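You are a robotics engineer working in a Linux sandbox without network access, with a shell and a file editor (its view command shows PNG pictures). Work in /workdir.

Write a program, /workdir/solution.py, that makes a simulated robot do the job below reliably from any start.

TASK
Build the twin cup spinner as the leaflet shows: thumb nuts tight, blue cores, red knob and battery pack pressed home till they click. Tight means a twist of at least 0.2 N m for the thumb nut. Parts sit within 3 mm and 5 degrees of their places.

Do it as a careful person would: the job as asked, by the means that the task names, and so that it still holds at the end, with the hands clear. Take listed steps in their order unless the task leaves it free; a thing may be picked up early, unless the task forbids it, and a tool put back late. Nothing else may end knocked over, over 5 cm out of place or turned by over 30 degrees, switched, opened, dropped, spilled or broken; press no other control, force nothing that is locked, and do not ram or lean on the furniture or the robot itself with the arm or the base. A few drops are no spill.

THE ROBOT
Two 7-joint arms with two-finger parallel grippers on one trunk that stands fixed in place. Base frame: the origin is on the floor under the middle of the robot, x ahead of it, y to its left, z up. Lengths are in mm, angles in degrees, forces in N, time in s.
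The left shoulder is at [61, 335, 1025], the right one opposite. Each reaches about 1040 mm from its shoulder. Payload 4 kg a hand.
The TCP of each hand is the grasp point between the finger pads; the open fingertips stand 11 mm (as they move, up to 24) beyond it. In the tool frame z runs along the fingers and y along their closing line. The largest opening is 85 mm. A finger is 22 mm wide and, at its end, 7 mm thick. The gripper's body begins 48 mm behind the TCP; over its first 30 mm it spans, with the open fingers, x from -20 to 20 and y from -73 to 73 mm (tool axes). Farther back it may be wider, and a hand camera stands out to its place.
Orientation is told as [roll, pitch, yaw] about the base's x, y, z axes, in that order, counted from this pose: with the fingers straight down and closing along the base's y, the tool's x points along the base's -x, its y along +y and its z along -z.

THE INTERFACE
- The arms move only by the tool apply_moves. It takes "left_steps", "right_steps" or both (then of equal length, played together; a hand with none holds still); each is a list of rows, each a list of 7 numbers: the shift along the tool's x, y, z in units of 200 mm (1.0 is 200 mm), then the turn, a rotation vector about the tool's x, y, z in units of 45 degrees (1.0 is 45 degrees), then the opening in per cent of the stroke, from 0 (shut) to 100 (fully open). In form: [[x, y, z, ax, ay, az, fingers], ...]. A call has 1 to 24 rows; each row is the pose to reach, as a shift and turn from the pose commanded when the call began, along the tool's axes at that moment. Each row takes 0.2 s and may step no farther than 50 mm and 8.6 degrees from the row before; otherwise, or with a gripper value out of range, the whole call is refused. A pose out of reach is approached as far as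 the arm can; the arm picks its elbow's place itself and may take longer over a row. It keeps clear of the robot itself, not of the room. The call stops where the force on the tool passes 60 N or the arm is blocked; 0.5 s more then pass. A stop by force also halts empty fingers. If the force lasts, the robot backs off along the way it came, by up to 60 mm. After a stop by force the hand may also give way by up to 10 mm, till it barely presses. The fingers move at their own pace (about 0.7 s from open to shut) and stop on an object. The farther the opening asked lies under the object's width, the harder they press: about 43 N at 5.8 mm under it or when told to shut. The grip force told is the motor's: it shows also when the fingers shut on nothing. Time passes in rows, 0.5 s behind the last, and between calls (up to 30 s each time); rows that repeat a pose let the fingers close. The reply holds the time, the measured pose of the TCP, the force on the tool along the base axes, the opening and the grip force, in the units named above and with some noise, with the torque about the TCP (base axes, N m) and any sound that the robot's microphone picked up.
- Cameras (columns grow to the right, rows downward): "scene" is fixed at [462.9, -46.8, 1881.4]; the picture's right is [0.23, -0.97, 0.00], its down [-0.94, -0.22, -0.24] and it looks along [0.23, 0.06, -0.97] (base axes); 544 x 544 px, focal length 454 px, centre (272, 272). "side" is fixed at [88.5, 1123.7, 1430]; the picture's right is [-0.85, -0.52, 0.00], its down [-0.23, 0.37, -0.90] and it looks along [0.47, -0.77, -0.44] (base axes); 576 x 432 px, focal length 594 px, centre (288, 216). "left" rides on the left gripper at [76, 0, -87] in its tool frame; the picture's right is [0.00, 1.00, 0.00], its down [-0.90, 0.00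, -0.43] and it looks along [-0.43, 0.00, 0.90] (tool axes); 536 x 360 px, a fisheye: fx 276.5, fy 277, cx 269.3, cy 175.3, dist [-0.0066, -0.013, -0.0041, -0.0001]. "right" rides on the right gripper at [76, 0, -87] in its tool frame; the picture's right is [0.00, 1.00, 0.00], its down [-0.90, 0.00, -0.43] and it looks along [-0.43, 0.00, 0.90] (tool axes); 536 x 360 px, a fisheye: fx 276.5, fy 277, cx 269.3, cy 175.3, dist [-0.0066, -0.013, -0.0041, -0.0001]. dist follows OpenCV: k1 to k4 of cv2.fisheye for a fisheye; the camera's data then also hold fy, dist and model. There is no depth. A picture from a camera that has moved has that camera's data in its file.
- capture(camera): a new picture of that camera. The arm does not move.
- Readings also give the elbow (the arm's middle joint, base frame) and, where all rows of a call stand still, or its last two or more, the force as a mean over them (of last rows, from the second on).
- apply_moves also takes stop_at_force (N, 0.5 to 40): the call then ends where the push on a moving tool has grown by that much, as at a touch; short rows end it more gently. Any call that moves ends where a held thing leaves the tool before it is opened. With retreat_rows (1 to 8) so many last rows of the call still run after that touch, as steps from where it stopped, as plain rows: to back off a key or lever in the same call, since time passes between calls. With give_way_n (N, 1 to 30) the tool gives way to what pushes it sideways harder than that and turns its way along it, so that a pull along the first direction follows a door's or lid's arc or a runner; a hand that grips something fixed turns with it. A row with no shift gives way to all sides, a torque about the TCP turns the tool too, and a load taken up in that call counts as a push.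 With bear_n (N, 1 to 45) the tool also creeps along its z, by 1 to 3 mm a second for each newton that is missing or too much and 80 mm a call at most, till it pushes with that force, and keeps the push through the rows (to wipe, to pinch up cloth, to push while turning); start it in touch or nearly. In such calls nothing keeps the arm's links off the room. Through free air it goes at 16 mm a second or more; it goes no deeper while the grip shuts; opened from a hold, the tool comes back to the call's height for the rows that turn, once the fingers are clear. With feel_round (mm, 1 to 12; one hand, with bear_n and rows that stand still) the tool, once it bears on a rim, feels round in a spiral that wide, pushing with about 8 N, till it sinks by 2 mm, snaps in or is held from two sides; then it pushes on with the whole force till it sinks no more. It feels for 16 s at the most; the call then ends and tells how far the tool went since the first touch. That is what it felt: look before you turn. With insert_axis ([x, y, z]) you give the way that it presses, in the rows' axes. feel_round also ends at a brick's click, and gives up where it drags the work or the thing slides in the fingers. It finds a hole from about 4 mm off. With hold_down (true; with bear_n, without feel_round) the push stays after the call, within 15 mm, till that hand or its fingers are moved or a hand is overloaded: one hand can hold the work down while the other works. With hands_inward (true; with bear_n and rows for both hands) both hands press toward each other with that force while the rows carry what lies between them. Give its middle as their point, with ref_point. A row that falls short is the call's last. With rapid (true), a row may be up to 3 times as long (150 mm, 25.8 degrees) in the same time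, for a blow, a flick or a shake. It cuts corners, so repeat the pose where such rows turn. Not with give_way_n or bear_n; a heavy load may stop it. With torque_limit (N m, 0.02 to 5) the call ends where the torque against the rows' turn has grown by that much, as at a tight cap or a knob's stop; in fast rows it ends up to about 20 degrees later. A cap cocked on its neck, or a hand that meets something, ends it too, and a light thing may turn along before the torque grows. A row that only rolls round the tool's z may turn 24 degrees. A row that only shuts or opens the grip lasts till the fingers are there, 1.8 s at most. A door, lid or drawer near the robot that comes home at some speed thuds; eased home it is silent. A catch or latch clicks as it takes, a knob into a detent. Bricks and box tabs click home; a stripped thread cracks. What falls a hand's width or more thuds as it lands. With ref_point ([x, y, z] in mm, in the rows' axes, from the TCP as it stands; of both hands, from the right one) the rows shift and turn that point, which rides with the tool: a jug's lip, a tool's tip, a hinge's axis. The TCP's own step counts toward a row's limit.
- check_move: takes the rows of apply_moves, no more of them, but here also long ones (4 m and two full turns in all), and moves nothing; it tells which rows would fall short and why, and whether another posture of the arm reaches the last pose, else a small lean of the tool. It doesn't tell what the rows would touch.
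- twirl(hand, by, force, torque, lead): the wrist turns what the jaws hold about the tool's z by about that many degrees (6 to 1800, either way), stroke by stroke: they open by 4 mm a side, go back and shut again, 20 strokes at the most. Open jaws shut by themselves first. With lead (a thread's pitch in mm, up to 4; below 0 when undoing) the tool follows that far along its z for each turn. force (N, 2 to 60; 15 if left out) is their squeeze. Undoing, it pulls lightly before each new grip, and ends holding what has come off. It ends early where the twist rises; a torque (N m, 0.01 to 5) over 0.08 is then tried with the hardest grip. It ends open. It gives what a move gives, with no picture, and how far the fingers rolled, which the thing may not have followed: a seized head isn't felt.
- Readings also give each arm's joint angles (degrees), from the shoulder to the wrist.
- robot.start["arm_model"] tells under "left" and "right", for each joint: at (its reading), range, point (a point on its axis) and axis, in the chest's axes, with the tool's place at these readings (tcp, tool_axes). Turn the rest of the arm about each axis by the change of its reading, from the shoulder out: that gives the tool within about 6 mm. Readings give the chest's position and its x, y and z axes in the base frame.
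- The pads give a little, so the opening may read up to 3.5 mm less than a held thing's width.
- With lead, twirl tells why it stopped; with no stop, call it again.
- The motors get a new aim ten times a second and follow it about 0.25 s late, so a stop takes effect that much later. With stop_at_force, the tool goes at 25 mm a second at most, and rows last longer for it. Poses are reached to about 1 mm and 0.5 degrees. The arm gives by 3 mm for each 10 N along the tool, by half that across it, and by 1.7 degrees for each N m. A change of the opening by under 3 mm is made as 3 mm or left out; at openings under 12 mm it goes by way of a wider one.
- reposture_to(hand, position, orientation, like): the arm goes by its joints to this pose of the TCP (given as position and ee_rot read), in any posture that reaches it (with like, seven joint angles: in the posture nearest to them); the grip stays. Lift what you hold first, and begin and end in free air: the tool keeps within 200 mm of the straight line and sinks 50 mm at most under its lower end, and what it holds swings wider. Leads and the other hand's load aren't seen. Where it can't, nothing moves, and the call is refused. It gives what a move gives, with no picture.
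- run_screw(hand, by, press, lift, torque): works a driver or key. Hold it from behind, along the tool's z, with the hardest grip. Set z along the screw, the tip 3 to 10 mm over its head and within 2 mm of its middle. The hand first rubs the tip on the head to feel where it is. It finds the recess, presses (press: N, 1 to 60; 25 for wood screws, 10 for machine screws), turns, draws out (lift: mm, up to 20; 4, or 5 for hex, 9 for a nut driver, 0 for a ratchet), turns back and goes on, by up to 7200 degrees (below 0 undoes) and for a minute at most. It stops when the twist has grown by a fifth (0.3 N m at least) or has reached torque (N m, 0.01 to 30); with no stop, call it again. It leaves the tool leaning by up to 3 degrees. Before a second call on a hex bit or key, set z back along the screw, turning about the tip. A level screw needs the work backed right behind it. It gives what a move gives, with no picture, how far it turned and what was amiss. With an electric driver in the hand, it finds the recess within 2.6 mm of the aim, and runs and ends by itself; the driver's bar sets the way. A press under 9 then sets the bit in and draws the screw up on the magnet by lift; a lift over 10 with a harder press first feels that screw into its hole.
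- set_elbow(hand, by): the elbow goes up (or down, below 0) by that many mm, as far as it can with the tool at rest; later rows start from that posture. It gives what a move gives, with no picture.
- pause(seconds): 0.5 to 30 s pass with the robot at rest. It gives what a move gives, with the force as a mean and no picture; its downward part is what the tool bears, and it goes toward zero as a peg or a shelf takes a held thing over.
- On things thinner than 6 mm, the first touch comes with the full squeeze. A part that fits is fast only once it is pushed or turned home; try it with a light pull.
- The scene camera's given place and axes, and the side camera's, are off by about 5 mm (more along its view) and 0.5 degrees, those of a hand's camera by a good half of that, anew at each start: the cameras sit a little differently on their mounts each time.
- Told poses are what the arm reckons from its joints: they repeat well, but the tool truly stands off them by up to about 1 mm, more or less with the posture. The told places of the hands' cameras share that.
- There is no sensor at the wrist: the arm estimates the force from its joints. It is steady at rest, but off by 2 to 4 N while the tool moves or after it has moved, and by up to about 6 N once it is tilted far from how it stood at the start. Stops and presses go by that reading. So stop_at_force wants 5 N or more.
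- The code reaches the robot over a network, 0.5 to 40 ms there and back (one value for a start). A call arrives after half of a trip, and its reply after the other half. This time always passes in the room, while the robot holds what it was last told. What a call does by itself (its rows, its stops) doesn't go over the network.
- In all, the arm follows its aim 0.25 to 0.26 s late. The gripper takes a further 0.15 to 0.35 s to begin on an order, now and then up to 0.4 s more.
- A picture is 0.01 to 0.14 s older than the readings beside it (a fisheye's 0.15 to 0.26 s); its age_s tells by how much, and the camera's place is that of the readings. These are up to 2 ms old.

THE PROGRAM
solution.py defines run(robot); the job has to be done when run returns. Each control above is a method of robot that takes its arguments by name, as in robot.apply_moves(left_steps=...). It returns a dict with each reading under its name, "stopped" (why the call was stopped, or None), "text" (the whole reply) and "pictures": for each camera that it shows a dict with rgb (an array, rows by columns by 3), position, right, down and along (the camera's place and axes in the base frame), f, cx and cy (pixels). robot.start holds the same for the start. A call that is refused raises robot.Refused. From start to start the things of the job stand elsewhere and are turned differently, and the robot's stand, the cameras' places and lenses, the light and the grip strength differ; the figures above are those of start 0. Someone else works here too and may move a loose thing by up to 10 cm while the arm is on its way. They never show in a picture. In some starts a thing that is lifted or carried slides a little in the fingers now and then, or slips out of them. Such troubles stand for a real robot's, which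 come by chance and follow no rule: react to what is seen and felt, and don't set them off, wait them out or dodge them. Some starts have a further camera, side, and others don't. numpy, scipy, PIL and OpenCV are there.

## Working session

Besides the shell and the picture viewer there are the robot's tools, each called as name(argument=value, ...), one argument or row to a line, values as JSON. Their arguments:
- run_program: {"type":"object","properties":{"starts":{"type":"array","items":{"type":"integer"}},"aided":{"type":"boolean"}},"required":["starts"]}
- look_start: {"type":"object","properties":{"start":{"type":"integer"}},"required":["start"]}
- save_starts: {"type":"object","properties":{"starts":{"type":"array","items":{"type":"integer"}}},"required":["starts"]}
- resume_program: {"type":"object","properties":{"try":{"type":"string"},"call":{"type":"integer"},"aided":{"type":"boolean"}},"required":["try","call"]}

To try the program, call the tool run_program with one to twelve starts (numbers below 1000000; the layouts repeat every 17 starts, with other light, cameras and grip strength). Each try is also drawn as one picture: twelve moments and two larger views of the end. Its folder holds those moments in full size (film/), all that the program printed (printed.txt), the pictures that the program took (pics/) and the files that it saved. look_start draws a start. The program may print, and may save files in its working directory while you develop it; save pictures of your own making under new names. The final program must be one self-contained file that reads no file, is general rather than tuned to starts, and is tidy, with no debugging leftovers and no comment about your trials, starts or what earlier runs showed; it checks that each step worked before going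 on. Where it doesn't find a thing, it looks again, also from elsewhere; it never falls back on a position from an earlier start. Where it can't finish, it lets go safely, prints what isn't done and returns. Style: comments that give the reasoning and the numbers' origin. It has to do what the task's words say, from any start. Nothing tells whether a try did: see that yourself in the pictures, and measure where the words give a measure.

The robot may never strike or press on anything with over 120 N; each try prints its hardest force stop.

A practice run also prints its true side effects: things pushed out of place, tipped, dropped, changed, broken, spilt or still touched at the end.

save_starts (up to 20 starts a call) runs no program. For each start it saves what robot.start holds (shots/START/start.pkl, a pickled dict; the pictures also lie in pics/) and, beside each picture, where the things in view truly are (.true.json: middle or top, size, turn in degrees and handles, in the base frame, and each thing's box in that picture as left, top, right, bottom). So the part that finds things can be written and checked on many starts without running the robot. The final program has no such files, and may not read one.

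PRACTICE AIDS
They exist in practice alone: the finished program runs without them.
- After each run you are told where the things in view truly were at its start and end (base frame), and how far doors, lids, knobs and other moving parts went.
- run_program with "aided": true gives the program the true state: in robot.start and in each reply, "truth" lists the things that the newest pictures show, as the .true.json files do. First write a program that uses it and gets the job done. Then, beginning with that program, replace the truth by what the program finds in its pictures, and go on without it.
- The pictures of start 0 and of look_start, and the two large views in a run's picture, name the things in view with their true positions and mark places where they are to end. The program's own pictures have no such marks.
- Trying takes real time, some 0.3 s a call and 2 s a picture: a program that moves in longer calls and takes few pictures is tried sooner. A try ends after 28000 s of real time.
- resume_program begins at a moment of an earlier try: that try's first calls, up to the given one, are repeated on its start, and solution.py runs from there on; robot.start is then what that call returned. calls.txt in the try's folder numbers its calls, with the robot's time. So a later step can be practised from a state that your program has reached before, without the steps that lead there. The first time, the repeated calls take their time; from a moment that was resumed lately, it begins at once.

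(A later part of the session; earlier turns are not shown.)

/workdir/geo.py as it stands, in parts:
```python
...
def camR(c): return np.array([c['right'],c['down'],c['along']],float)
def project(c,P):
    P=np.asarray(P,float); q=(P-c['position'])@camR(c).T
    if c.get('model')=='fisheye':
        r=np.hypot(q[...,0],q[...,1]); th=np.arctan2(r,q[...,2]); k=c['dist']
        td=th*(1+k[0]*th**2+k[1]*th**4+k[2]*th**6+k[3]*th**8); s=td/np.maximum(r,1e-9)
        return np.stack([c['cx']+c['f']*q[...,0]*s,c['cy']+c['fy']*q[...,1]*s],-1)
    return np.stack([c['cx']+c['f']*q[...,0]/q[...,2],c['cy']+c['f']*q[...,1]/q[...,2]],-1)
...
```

run_program(
  starts=[0,1,2,3,4,5,6,7,8],
)

```text
start 0: the program ran to its end; ended at 38 s after 21 calls; force stops 0; side effects: none; picture: runs/007_start0/film.png
truly, at the start (base frame, mm): spinner base middle [718.0, 40.0, 790.0], turned -89.0 degrees; pink drip pan middle [645.0, 444.0, 757.0], turned -92.0 degrees; bearing block middle [752.0, -177.0, 778.0], turned -90.0 degrees; clamp bar middle [752.0, -277.0, 762.0], turned -90.0 degrees; white arbor middle [798.0, 374.0, 771.0], turned -111.0 degrees; yellow gear middle [617.0, -184.0, 796.0], turned 92.0 degrees; pink drip pan middle [641.0, 314.0, 757.0], turned -92.0 degrees; bearing block middle [752.0, -227.0, 778.0], turned -90.0 degrees; clamp bar middle [752.0, -324.0, 762.0], turned -90.0 degrees; white arbor middle [853.0, 372.0, 771.0], turned -111.0 degrees; yellow gear middle [617.0, -249.0, 796.0], turned 92.0 degrees; spinner motor middle [617.0, -361.0, 791.0], turned -90.0 degrees; gear guard middle [754.0, -382.0, 801.0], turned -90.0 degrees; blue cup core middle [725.0, 437.0, 792.0], turned 114.0 degrees; blue cup core middle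 [721.0, 317.0, 792.0], turned 112.0 degrees; thumb nut middle [581.0, 471.0, 755.0], turned -92.0 degrees
truly, at the end (base frame, mm): spinner base middle [718.0, 40.0, 790.0], turned -89.0 degrees; pink drip pan middle [645.0, 444.0, 757.0], turned -92.0 degrees; bearing block middle [752.0, -177.0, 778.0], turned -90.0 degrees; clamp bar middle [752.0, -277.0, 762.0], turned -90.0 degrees; white arbor middle [798.0, 374.0, 771.0], turned -111.0 degrees; yellow gear middle [617.0, -184.0, 796.0], turned 92.0 degrees; pink drip pan middle [641.0, 314.0, 757.0], turned -92.0 degrees; bearing block middle [752.0, -227.0, 778.0], turned -90.0 degrees; clamp bar middle [752.0, -324.0, 762.0], turned -90.0 degrees; white arbor middle [853.0, 372.0, 771.0], turned -111.0 degrees; yellow gear middle [617.0, -249.0, 796.0], turned 92.0 degrees; spinner motor middle [617.0, -361.0, 791.0], turned -90.0 degrees; gear guard middle [754.0, -382.0, 801.0], turned -90.0 degrees; blue cup core middle [725.0, 437.0, 792.0], turned 114.0 degrees; blue cup core middle [721.0, 317.0, 792.0], turned 112.0 degrees; thumb nut middle [581.0, 471.0, 755.0], turned -92.0 degrees
None 51

start 1: the program ran to its end; ended at 40 s after 21 calls; force stops 0; side effects: none; picture: runs/007_start1/film.png
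truly, at the start (base frame, mm): spinner base middle [722.0, -71.0, 790.0], turned 5.0 degrees; pink drip pan middle [633.0, 355.0, 757.0], turned -85.0 degrees; bearing block middle [762.0, -236.0, 778.0], turned -89.0 degrees; clamp bar middle [763.0, -336.0, 762.0], turned -89.0 degrees; white arbor middle [793.0, 302.0, 771.0], turned -112.0 degrees; yellow gear middle [627.0, -245.0, 796.0], turned 94.0 degrees; pink drip pan middle [644.0, 225.0, 757.0], turned -85.0 degrees; bearing block middle [762.0, -286.0, 778.0], turned -89.0 degrees; clamp bar middle [763.0, -383.0, 762.0], turned -89.0 degrees; white arbor middle [848.0, 307.0, 771.0], turned -109.0 degrees; yellow gear middle [627.0, -309.0, 796.0], turned 93.0 degrees; spinner motor middle [557.0, -462.0, 791.0], turned 60.0 degrees; gear guard middle [766.0, -441.0, 801.0], turned -89.0 degrees; blue cup core middle [713.0, 356.0, 792.0], turned 170.0 degrees; blue cup core middle [723.0, 237.0, 792.0], turned 169.0 degrees; thumb nut middle [583.0, 246.0, 755.0], turned -82.0 degrees
truly, at the end (base frame, mm): spinner base middle [722.0, -71.0, 790.0], turned 5.0 degrees; pink drip pan middle [633.0, 355.0, 757.0], turned -85.0 degrees; bearing block middle [762.0, -236.0, 778.0], turned -89.0 degrees; clamp bar middle [763.0, -336.0, 762.0], turned -89.0 degrees; white arbor middle [793.0, 302.0, 771.0], turned -112.0 degrees; yellow gear middle [627.0, -245.0, 796.0], turned 94.0 degrees; pink drip pan middle [644.0, 225.0, 757.0], turned -85.0 degrees; bearing block middle [762.0, -286.0, 778.0], turned -89.0 degrees; clamp bar middle [763.0, -383.0, 762.0], turned -89.0 degrees; white arbor middle [848.0, 307.0, 771.0], turned -109.0 degrees; yellow gear middle [627.0, -309.0, 796.0],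 turned 93.0 degrees; spinner motor middle [557.0, -462.0, 791.0], turned 60.0 degrees; gear guard middle [766.0, -441.0, 801.0], turned -89.0 degrees; blue cup core middle [713.0, 356.0, 792.0], turned 170.0 degrees; blue cup core middle [723.0, 237.0, 792.0], turned 169.0 degrees; thumb nut middle [583.0, 246.0, 755.0], turned -82.0 degrees
None 48

start 2: the program ran to its end; ended at 39 s after 21 calls; force stops 0; side effects: none; picture: runs/007_start2/film.png
truly, at the start (base frame, mm): spinner base middle [702.0, -13.0, 790.0], turned -89.0 degrees; pink drip pan middle [628.0, 370.0, 757.0], turned -90.0 degrees; bearing block middle [752.0, -237.0, 778.0], turned -87.0 degrees; clamp bar middle [758.0, -337.0, 762.0], turned -87.0 degrees; white arbor middle [783.0, 305.0, 771.0], turned -114.0 degrees; yellow gear middle [618.0, -251.0, 796.0], turned 96.0 degrees; pink drip pan middle [628.0, 240.0, 757.0], turned -90.0 degrees; bearing block middle [755.0, -287.0, 778.0], turned -87.0 degrees; clamp bar middle [760.0, -383.0, 762.0], turned -87.0 degrees; white arbor middle [838.0, 305.0, 771.0], turned -111.0 degrees; yellow gear middle [621.0, -316.0, 796.0], turned 96.0 degrees; spinner motor middle [575.0, -471.0, 791.0], turned 90.0 degrees; gear guard middle [765.0, -441.0, 801.0], turned -87.0 degrees; blue cup core middle [708.0, 365.0, 792.0], turned 144.0 degrees; blue cup core middle [708.0, 245.0, 792.0], turned 137.0 degrees; thumb nut middle [530.0, 425.0, 751.0], turned -131.0 degrees
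truly, at the end (base frame, mm): spinner base middle [702.0, -13.0, 790.0], turned -89.0 degrees; pink drip pan middle [628.0, 370.0, 757.0], turned -90.0 degrees; bearing block middle [752.0, -237.0, 778.0], turned -87.0 degrees; clamp bar middle [758.0, -337.0, 762.0], turned -87.0 degrees; white arbor middle [783.0, 305.0, 771.0], turned -114.0 degrees; yellow gear middle [618.0, -251.0, 796.0], turned 96.0 degrees; pink drip pan middle [628.0, 240.0, 757.0], turned -90.0 degrees; bearing block middle [755.0, -287.0, 778.0], turned -87.0 degrees; clamp bar middle [760.0, -383.0, 762.0], turned -87.0 degrees; white arbor middle [838.0, 305.0, 771.0], turned -111.0 degrees; yellow gear middle [621.0, -316.0, 796.0], turned 96.0 degrees; spinner motor middle [575.0, -471.0, 791.0], turned 90.0 degrees; gear guard middle [765.0, -441.0, 801.0], turned -87.0 degrees; blue cup core middle [708.0, 365.0, 792.0], turned 144.0 degrees; blue cup core middle [708.0, 245.0, 792.0], turned 137.0 degrees; thumb nut middle [530.0, 425.0, 751.0], turned -131.0 degrees
None 54

start 3: the program ran to its end; ended at 38 s after 21 calls; force stops 0; side effects: none; picture: runs/007_start3/film.png
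truly, at the start (base frame, mm): spinner base middle [690.0, 35.0, 790.0], turned 7.0 degrees; pink drip pan middle [627.0, 497.0, 757.0], turned -82.0 degrees; bearing block middle [775.0, -138.0, 778.0], turned -94.0 degrees; clamp bar middle [769.0, -238.0, 762.0], turned -94.0 degrees; white arbor middle [790.0, 454.0, 771.0], turned -110.0 degrees; yellow gear middle [640.0, -137.0, 796.0], turned 89.0 degrees; pink drip pan middle [645.0, 368.0, 757.0], turned -82.0 degrees; bearing block middle [772.0, -188.0, 778.0], turned -94.0 degrees; clamp bar middle [766.0, -285.0, 762.0], turned -94.0 degrees; white arbor middle [844.0, 462.0, 771.0], turned -107.0 degrees; yellow gear middle [636.0, -202.0, 796.0], turned 89.0 degrees; spinner motor middle [629.0, -313.0, 791.0], turned -94.0 degrees; gear guard middle [765.0, -343.0, 801.0], turned -94.0 degrees; blue cup core middle [707.0, 503.0, 792.0], turned 179.0 degrees; blue cup core middle [724.0, 384.0, 792.0], turned 7.0 degrees; thumb nut middle [730.0, 460.0, 755.0], turned 22.0 degrees
truly, at the end (base frame, mm): spinner base middle [690.0, 35.0, 790.0], turned 7.0 degrees; pink drip pan middle [627.0, 497.0, 757.0], turned -82.0 degrees; bearing block middle [775.0, -138.0, 778.0], turned -94.0 degrees; clamp bar middle [769.0, -238.0, 762.0], turned -94.0 degrees; white arbor middle [790.0, 454.0, 771.0], turned -110.0 degrees; yellow gear middle [640.0, -137.0, 796.0], turned 89.0 degrees; pink drip pan middle [645.0, 368.0, 757.0], turned -82.0 degrees; bearing block middle [772.0, -188.0, 778.0], turned -94.0 degrees; clamp bar middle [766.0, -285.0, 762.0], turned -94.0 degrees; white arbor middle [844.0, 462.0, 771.0], turned -107.0 degrees; yellow gear middle [636.0, -202.0, 796.0], turned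 89.0 degrees; spinner motor middle [629.0, -313.0, 791.0], turned -94.0 degrees; gear guard middle [765.0, -343.0, 801.0], turned -94.0 degrees; blue cup core middle [707.0, 503.0, 792.0], turned 179.0 degrees; blue cup core middle [724.0, 384.0, 792.0], turned 7.0 degrees; thumb nut middle [730.0, 460.0, 755.0], turned 22.0 degrees
None 51

start 4: the program ran to its end; ended at 37 s after 21 calls; force stops 0; side effects: none; picture: runs/007_start4/film.png
truly, at the start (base frame, mm): spinner base middle [695.0, -20.0, 790.0], turned -95.0 degrees; pink drip pan middle [640.0, 365.0, 757.0], turned -89.0 degrees; bearing block middle [763.0, -230.0, 778.0], turned -90.0 degrees; clamp bar middle [763.0, -330.0, 762.0], turned -90.0 degrees; white arbor middle [797.0, 304.0, 771.0], turned -115.0 degrees; yellow gear middle [628.0, -237.0, 796.0], turned 93.0 degrees; pink drip pan middle [644.0, 235.0, 757.0], turned -89.0 degrees; bearing block middle [763.0, -280.0, 778.0], turned -90.0 degrees; clamp bar middle [763.0, -377.0, 762.0], turned -90.0 degrees; white arbor middle [852.0, 306.0, 771.0], turned -112.0 degrees; yellow gear middle [628.0, -302.0, 796.0], turned 93.0 degrees; spinner motor middle [603.0, -442.0, 791.0], turned -134.0 degrees; gear guard middle [765.0, -435.0, 801.0], turned -90.0 degrees; blue cup core middle [720.0, 362.0, 792.0], turned -173.0 degrees; blue cup core middle [723.0, 242.0, 792.0], turned -173.0 degrees; thumb nut middle [546.0, 269.0, 751.0], turned -123.0 degrees
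truly, at the end (base frame, mm): spinner base middle [695.0, -20.0, 790.0], turned -95.0 degrees; pink drip pan middle [640.0, 365.0, 757.0], turned -89.0 degrees; bearing block middle [763.0, -230.0, 778.0], turned -90.0 degrees; clamp bar middle [763.0, -330.0, 762.0], turned -90.0 degrees; white arbor middle [797.0, 304.0, 771.0], turned -115.0 degrees; yellow gear middle [628.0, -237.0, 796.0], turned 93.0 degrees; pink drip pan middle [644.0, 235.0, 757.0], turned -89.0 degrees; bearing block middle [763.0, -280.0, 778.0], turned -90.0 degrees; clamp bar middle [763.0, -377.0, 762.0], turned -90.0 degrees; white arbor middle [852.0, 306.0, 771.0], turned -112.0 degrees; yellow gear middle [628.0, -302.0, 796.0], turned 93.0 degrees; spinner motor middle [603.0, -442.0, 791.0], turned -134.0 degrees; gear guard middle [765.0, -435.0, 801.0], turned -90.0 degrees; blue cup core middle [720.0, 362.0, 792.0], turned -173.0 degrees; blue cup core middle [723.0, 242.0, 792.0], turned -173.0 degrees; thumb nut middle [546.0, 269.0, 751.0], turned -123.0 degrees
None 49

start 5: the program ran to its end; ended at 41 s after 21 calls; force stops 0; side effects: none; picture: runs/007_start5/film.png
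truly, at the start (base frame, mm): spinner base middle [693.0, 102.0, 790.0], turned -165.0 degrees; pink drip pan middle [633.0, 525.0, 757.0], turned -88.0 degrees; bearing block middle [763.0, -80.0, 778.0], turned -90.0 degrees; clamp bar middle [763.0, -180.0, 762.0], turned -90.0 degrees; white arbor middle [790.0, 465.0, 771.0], turned -113.0 degrees; yellow gear middle [628.0, -87.0, 796.0], turned 95.0 degrees; pink drip pan middle [637.0, 395.0, 757.0], turned -88.0 degrees; bearing block middle [763.0, -130.0, 778.0], turned -90.0 degrees; clamp bar middle [763.0, -227.0, 762.0], turned -90.0 degrees; white arbor middle [845.0, 466.0, 771.0], turned -111.0 degrees; yellow gear middle [628.0, -152.0, 796.0], turned 95.0 degrees; spinner motor middle [628.0, -264.0, 791.0], turned -90.0 degrees; gear guard middle [765.0, -285.0, 801.0], turned -90.0 degrees; blue cup core middle [713.0, 522.0, 792.0], turned 0.0 degrees; blue cup core middle [717.0, 402.0, 792.0], turned 115.0 degrees; thumb nut middle [721.0, 477.0, 755.0], turned -148.0 degrees
truly, at the end (base frame, mm): spinner base middle [693.0, 102.0, 790.0], turned -165.0 degrees; pink drip pan middle [633.0, 525.0, 757.0], turned -88.0 degrees; bearing block middle [763.0, -80.0, 778.0], turned -90.0 degrees; clamp bar middle [763.0, -180.0, 762.0], turned -90.0 degrees; white arbor middle [790.0, 465.0, 771.0], turned -113.0 degrees; yellow gear middle [628.0, -87.0, 796.0], turned 95.0 degrees; pink drip pan middle [637.0, 395.0, 757.0], turned -88.0 degrees; bearing block middle [763.0, -130.0, 778.0], turned -90.0 degrees; clamp bar middle [763.0, -227.0, 762.0], turned -90.0 degrees; white arbor middle [845.0, 466.0, 771.0], turned -111.0 degrees; yellow gear middle [628.0, -152.0, 796.0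], turned 95.0 degrees; spinner motor middle [628.0, -264.0, 791.0], turned -90.0 degrees; gear guard middle [765.0, -285.0, 801.0], turned -90.0 degrees; blue cup core middle [713.0, 522.0, 792.0], turned 0.0 degrees; blue cup core middle [717.0, 402.0, 792.0], turned 115.0 degrees; thumb nut middle [721.0, 477.0, 755.0], turned -148.0 degrees
None 56

start 6: the program ran to its end; ended at 39 s after 21 calls; force stops 0; side effects: none; picture: runs/007_start6/film.png
truly, at the start (base frame, mm): spinner base middle [740.0, -9.0, 790.0], turned -94.0 degrees; pink drip pan middle [616.0, 384.0, 757.0], turned -90.0 degrees; bearing block middle [771.0, -235.0, 778.0], turned -92.0 degrees; clamp bar middle [767.0, -335.0, 762.0], turned -92.0 degrees; white arbor middle [770.0, 319.0, 771.0], turned -120.0 degrees; yellow gear middle [636.0, -237.0, 796.0], turned 92.0 degrees; pink drip pan middle [615.0, 254.0, 757.0], turned -90.0 degrees; bearing block middle [769.0, -285.0, 778.0], turned -92.0 degrees; clamp bar middle [766.0, -382.0, 762.0], turned -92.0 degrees; white arbor middle [825.0, 319.0, 771.0], turned -117.0 degrees; yellow gear middle [633.0, -302.0, 796.0], turned 92.0 degrees; spinner motor middle [630.0, -414.0, 791.0], turned -92.0 degrees; gear guard middle [766.0, -440.0, 801.0], turned -92.0 degrees; blue cup core middle [696.0, 379.0, 792.0], turned 179.0 degrees; blue cup core middle [695.0, 259.0, 792.0], turned 177.0 degrees; thumb nut middle [733.0, 426.0, 755.0], turned -177.0 degrees
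truly, at the end (base frame, mm): spinner base middle [740.0, -9.0, 790.0], turned -94.0 degrees; pink drip pan middle [616.0, 384.0, 757.0], turned -90.0 degrees; bearing block middle [771.0, -235.0, 778.0], turned -92.0 degrees; clamp bar middle [767.0, -335.0, 762.0], turned -92.0 degrees; white arbor middle [770.0, 319.0, 771.0], turned -120.0 degrees; yellow gear middle [636.0, -237.0, 796.0], turned 92.0 degrees; pink drip pan middle [615.0, 254.0, 757.0], turned -90.0 degrees; bearing block middle [769.0, -285.0, 778.0], turned -92.0 degrees; clamp bar middle [766.0, -382.0, 762.0], turned -92.0 degrees; white arbor middle [825.0, 319.0, 771.0], turned -117.0 degrees; yellow gear middle [633.0, -302.0, 796.0], turned 92.0 degrees; spinner motor middle [630.0, -414.0, 791.0], turned -92.0 degrees; gear guard middle [766.0, -440.0, 801.0], turned -92.0 degrees; blue cup core middle [696.0, 379.0, 792.0], turned 179.0 degrees; blue cup core middle [695.0, 259.0, 792.0], turned 177.0 degrees; thumb nut middle [733.0, 426.0, 755.0], turned -177.0 degrees
None 56

start 7: the program ran to its end; ended at 41 s after 21 calls; force stops 0; side effects: none; picture: runs/007_start7/film.png
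truly, at the start (base frame, mm): spinner base middle [706.0, 86.0, 790.0], turned -154.0 degrees; pink drip pan middle [640.0, 467.0, 757.0], turned -83.0 degrees; bearing block middle [763.0, -130.0, 778.0], turned -90.0 degrees; clamp bar middle [763.0, -230.0, 762.0], turned -90.0 degrees; white arbor middle [801.0, 421.0, 771.0], turned -106.0 degrees; yellow gear middle [628.0, -137.0, 796.0], turned 93.0 degrees; pink drip pan middle [655.0, 338.0, 757.0], turned -83.0 degrees; bearing block middle [763.0, -180.0, 778.0], turned -90.0 degrees; clamp bar middle [763.0, -277.0, 762.0], turned -90.0 degrees; white arbor middle [856.0, 427.0, 771.0], turned -106.0 degrees; yellow gear middle [628.0, -202.0, 796.0], turned 93.0 degrees; spinner motor middle [604.0, -369.0, 791.0], turned 124.0 degrees; gear guard middle [765.0, -335.0, 801.0], turned -90.0 degrees; blue cup core middle [720.0, 472.0, 792.0], turned 118.0 degrees; blue cup core middle [734.0, 353.0, 792.0], turned 117.0 degrees; thumb nut middle [572.0, 485.0, 755.0], turned -83.0 degrees
truly, at the end (base frame, mm): spinner base middle [706.0, 86.0, 790.0], turned -154.0 degrees; pink drip pan middle [640.0, 467.0, 757.0], turned -83.0 degrees; bearing block middle [763.0, -130.0, 778.0], turned -90.0 degrees; clamp bar middle [763.0, -230.0, 762.0], turned -90.0 degrees; white arbor middle [801.0, 421.0, 771.0], turned -106.0 degrees; yellow gear middle [628.0, -137.0, 796.0], turned 93.0 degrees; pink drip pan middle [655.0, 338.0, 757.0], turned -83.0 degrees; bearing block middle [763.0, -180.0, 778.0], turned -90.0 degrees; clamp bar middle [763.0, -277.0, 762.0], turned -90.0 degrees; white arbor middle [856.0, 427.0, 771.0], turned -106.0 degrees; yellow gear middle [628.0, -202.0, 796.0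], turned 93.0 degrees; spinner motor middle [604.0, -369.0, 791.0], turned 124.0 degrees; gear guard middle [765.0, -335.0, 801.0], turned -90.0 degrees; blue cup core middle [720.0, 472.0, 792.0], turned 118.0 degrees; blue cup core middle [734.0, 353.0, 792.0], turned 117.0 degrees; thumb nut middle [572.0, 485.0, 755.0], turned -83.0 degrees
None 52

start 8: the program ran to its end; ended at 39 s after 21 calls; force stops 0; side effects: none; picture: runs/007_start8/film.png
truly, at the start (base frame, mm): spinner base middle [711.0, 35.0, 790.0], turned -94.0 degrees; pink drip pan middle [583.0, 456.0, 757.0], turned 93.0 degrees; bearing block middle [764.0, -175.0, 778.0], turned -90.0 degrees; clamp bar middle [764.0, -275.0, 762.0], turned -90.0 degrees; white arbor middle [783.0, 355.0, 771.0], turned -120.0 degrees; yellow gear middle [629.0, -182.0, 796.0], turned 93.0 degrees; pink drip pan middle [628.0, 290.0, 757.0], turned -90.0 degrees; bearing block middle [764.0, -225.0, 778.0], turned -90.0 degrees; clamp bar middle [764.0, -322.0, 762.0], turned -90.0 degrees; white arbor middle [838.0, 355.0, 771.0], turned -117.0 degrees; yellow gear middle [629.0, -247.0, 796.0], turned 92.0 degrees; spinner motor middle [607.0, -399.0, 791.0], turned 89.0 degrees; gear guard middle [766.0, -380.0, 801.0], turned -90.0 degrees; blue cup core middle [708.0, 415.0, 792.0], turned 155.0 degrees; blue cup core middle [708.0, 295.0, 792.0], turned 136.0 degrees; thumb nut middle [560.0, 216.0, 749.0], turned -145.0 degrees
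truly, at the end (base frame, mm): spinner base middle [711.0, 35.0, 790.0], turned -94.0 degrees; pink drip pan middle [583.0, 456.0, 757.0], turned 93.0 degrees; bearing block middle [764.0, -175.0, 778.0], turned -90.0 degrees; clamp bar middle [764.0, -275.0, 762.0], turned -90.0 degrees; white arbor middle [783.0, 355.0, 771.0], turned -120.0 degrees; yellow gear middle [629.0, -182.0, 796.0], turned 93.0 degrees; pink drip pan middle [628.0, 290.0, 757.0], turned -90.0 degrees; bearing block middle [764.0, -225.0, 778.0], turned -90.0 degrees; clamp bar middle [764.0, -322.0, 762.0], turned -90.0 degrees; white arbor middle [838.0, 355.0, 771.0], turned -117.0 degrees; yellow gear middle [629.0, -247.0, 796.0], turned 92.0 degrees; spinner motor middle [607.0, -399.0, 791.0], turned 89.0 degrees; gear guard middle [766.0, -380.0, 801.0], turned -90.0 degrees; blue cup core middle [708.0, 415.0, 792.0], turned 155.0 degrees; blue cup core middle [708.0, 295.0, 792.0], turned 136.0 degrees; thumb nut middle [560.0, 216.0, 749.0], turned -145.0 degrees
None 48
```

```bash
cd /workdir; cat > rect.py <<'E'
from geo import *
def rect(c,o,ex,ey,ra,rb,s=4,grid=10):
    A,B=np.meshgrid(np.arange(ra[0],ra[1],1/s),np.arange(rb[1],rb[0],-1/s))
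    P=np.array(o,float)+A[...,None]*np.array(ex,float)+B[...,None]*np.array(ey,float)
    uv=project(c,P).astype(np.float32)
    im=cv2.remap(c['rgb'][:,:,::-1].copy(),uv[...,0],uv[...,1],cv2.INTER_CUBIC)
    for a in range(-300,301,grid):
        for b in range(-300,301,grid):
            cv2.circle(im,(int((a-ra[0])*s),int((rb[1]-b)*s)),3 if a%50==0 and b%50==0 else 1,(0,0,255) if a or b else (0,255,0),-1)
    return im
def pk(f):
    import glob
    return pickle.load(open(glob.glob(f+'*.pkl')[0],'rb'))[0]
E
python3 - <<'E'
from rect import *
a=np.radians(-89);u=[np.cos(a),np.sin(a),0];v=[-np.sin(a),np.cos(a),0]
i1=rect(pk('runs/005_start0/20'),[718,40,752],u,v,(-170,170),(-110,110),5)
cv2.imwrite('v/a.png',i1)
b=rect(pk('runs/006_start0/30'),[752,-170,748],[-1,0,0],[0,0,1],(-100,100),(-5,70),4)
g=rect(pk('runs/006_start0/32'),[754,-369,748],[-1,0,0],[0,0,1],(-100,100),(-5,120),4)
r=rect(pk('runs/006_start0/36'),[853,372,771],[0,-1,0],[1,0,0],(-120,120),(-25,25),4)
m=rect(pk('runs/006_start0/33'),[617,-361,810],[0,-1,0],[1,0,0],(-160,80),(-40,40),4)
t=rect(pk('runs/006_start0/33'),[617,-361,796],[0,-1,0],[1,0,0],(-200,40),(-35,35),4)
cv2.imwrite('v/b.png',np.hstack([np.vstack([b,g]),np.vstack([r,m,t])]))
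E
```

```text
(no output)
```

View /workdir/v/a.png

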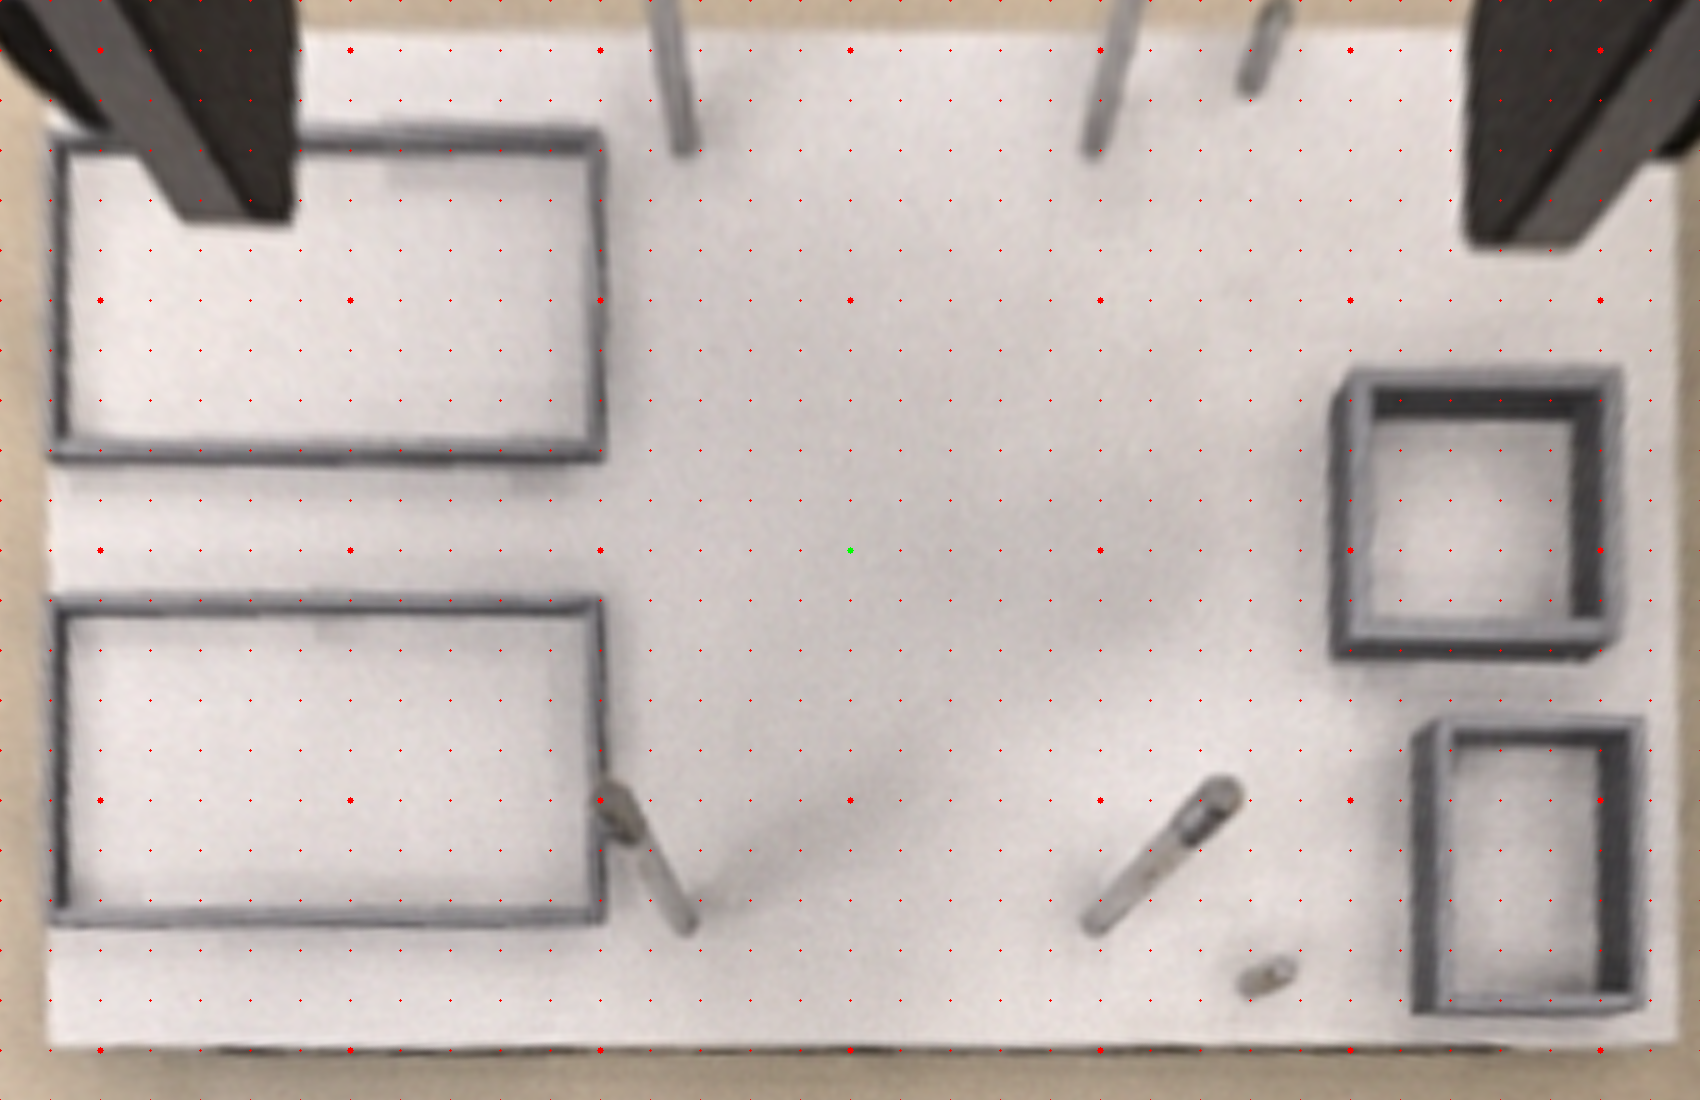

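View /workdir/v/b.png

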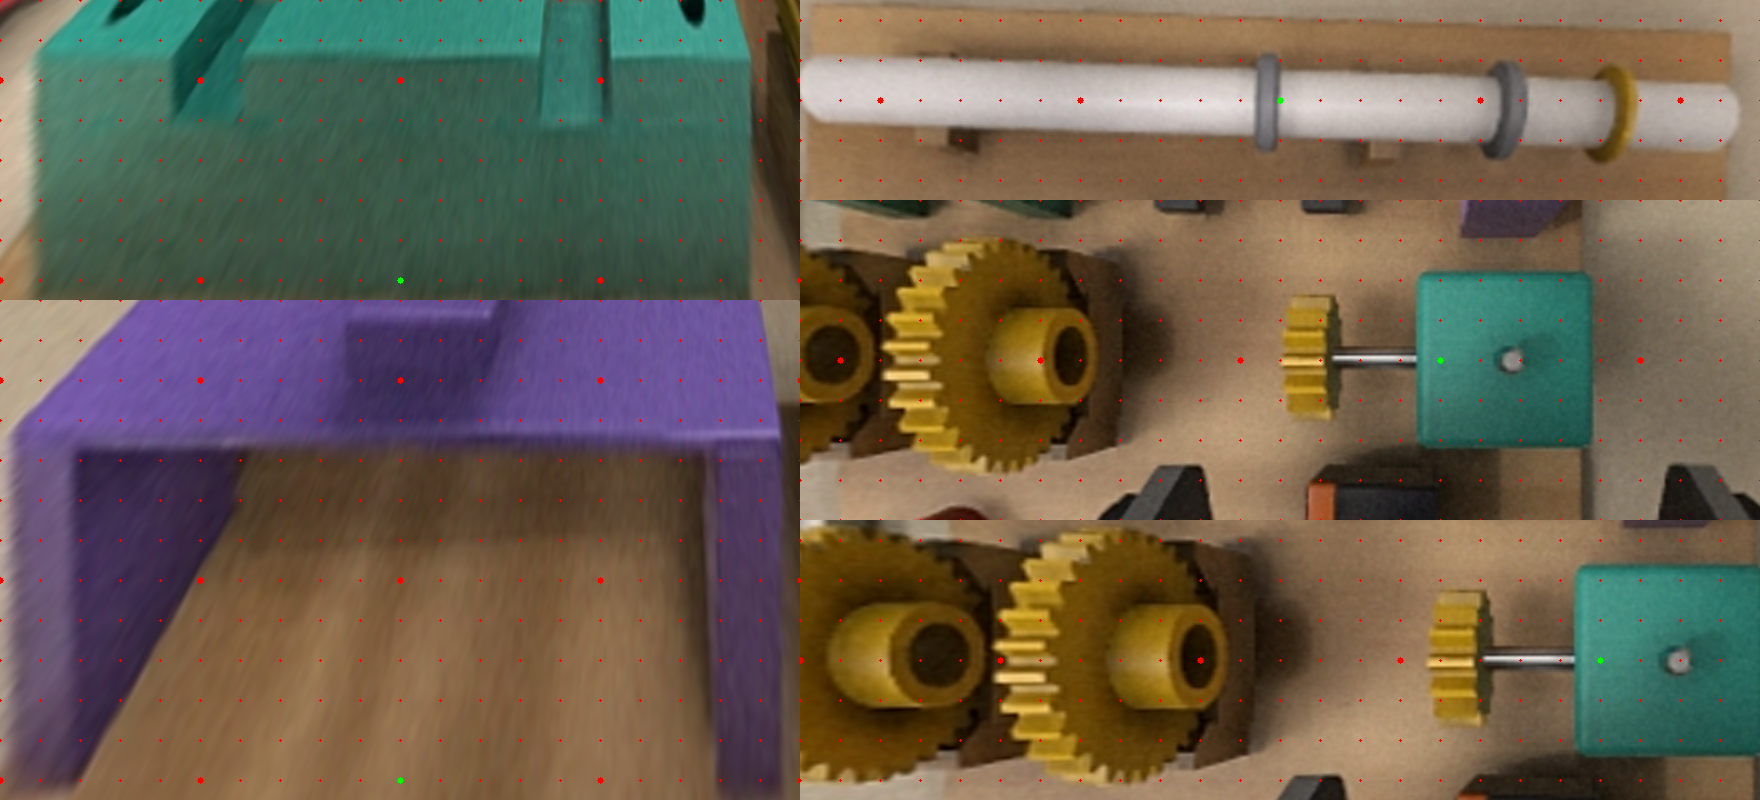

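```bash
cd /workdir; python3 - <<'E'
from rect import *
import glob
ims=[]
for f in ('runs/006_start0/01','runs/006_start0/15','runs/006_start0/09','runs/006_start0/11'):
    c,p,R,w=pickle.load(open(glob.glob(f+'*.pkl')[0],'rb'))
    print(w,R.T@(c['position']-p),(camR(c)@R).round(4).tolist())
    im=(255*(c['rgb'][200:360,30:300,::-1]/255.)**0.6).astype(np.uint8);s=3.5
    im=cv2.resize(im,None,fx=s,fy=s,interpolation=cv2.INTER_CUBIC)
    tip=11+np.sqrt(57.5**2-(w/2-5.7)**2)-44
    for x in (-11,11):
        for y in (-w/2,-w/2-7):
            for z in (tip,tip-37.5):
                u=project(c,p+R@[x,y,z]);cv2.circle(im,(int((u[0]+.5-30)*s),int((u[1]+.5-200)*s)),3,(0,0,255),-1)
    ims.append(im)
cv2.imwrite('v/a.png',np.vstack([np.hstack(ims[:2]),np.hstack(ims[2:])]))
E
```

```text
85.1 [ 76.55262447  -0.53281888 -86.40035758] [[0.0008, 1.0, 0.0011], [-0.9025, 0.0013, -0.4309], [-0.4309, -0.0008, 0.9025]]
85.1 [ 7.65512616e+01 -8.24627640e-02 -8.64668002e+01] [[0.0011, 1.0, 0.0009], [-0.9024, 0.0014, -0.4312], [-0.4312, -0.0004, 0.9022]]
34.6 [ 76.4         -0.50228919 -86.59877427] [[0.0008, 1.0, 0.0], [-0.9025, 0.0007, -0.4306], [-0.4306, 0.0004, 0.9025]]
0.0 [ 76.45085469  -0.44777475 -86.37022817] [[0.0008, 1.0, 0.0003], [-0.9027, 0.001, -0.4303], [-0.4302, 0.0001, 0.9027]]
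```

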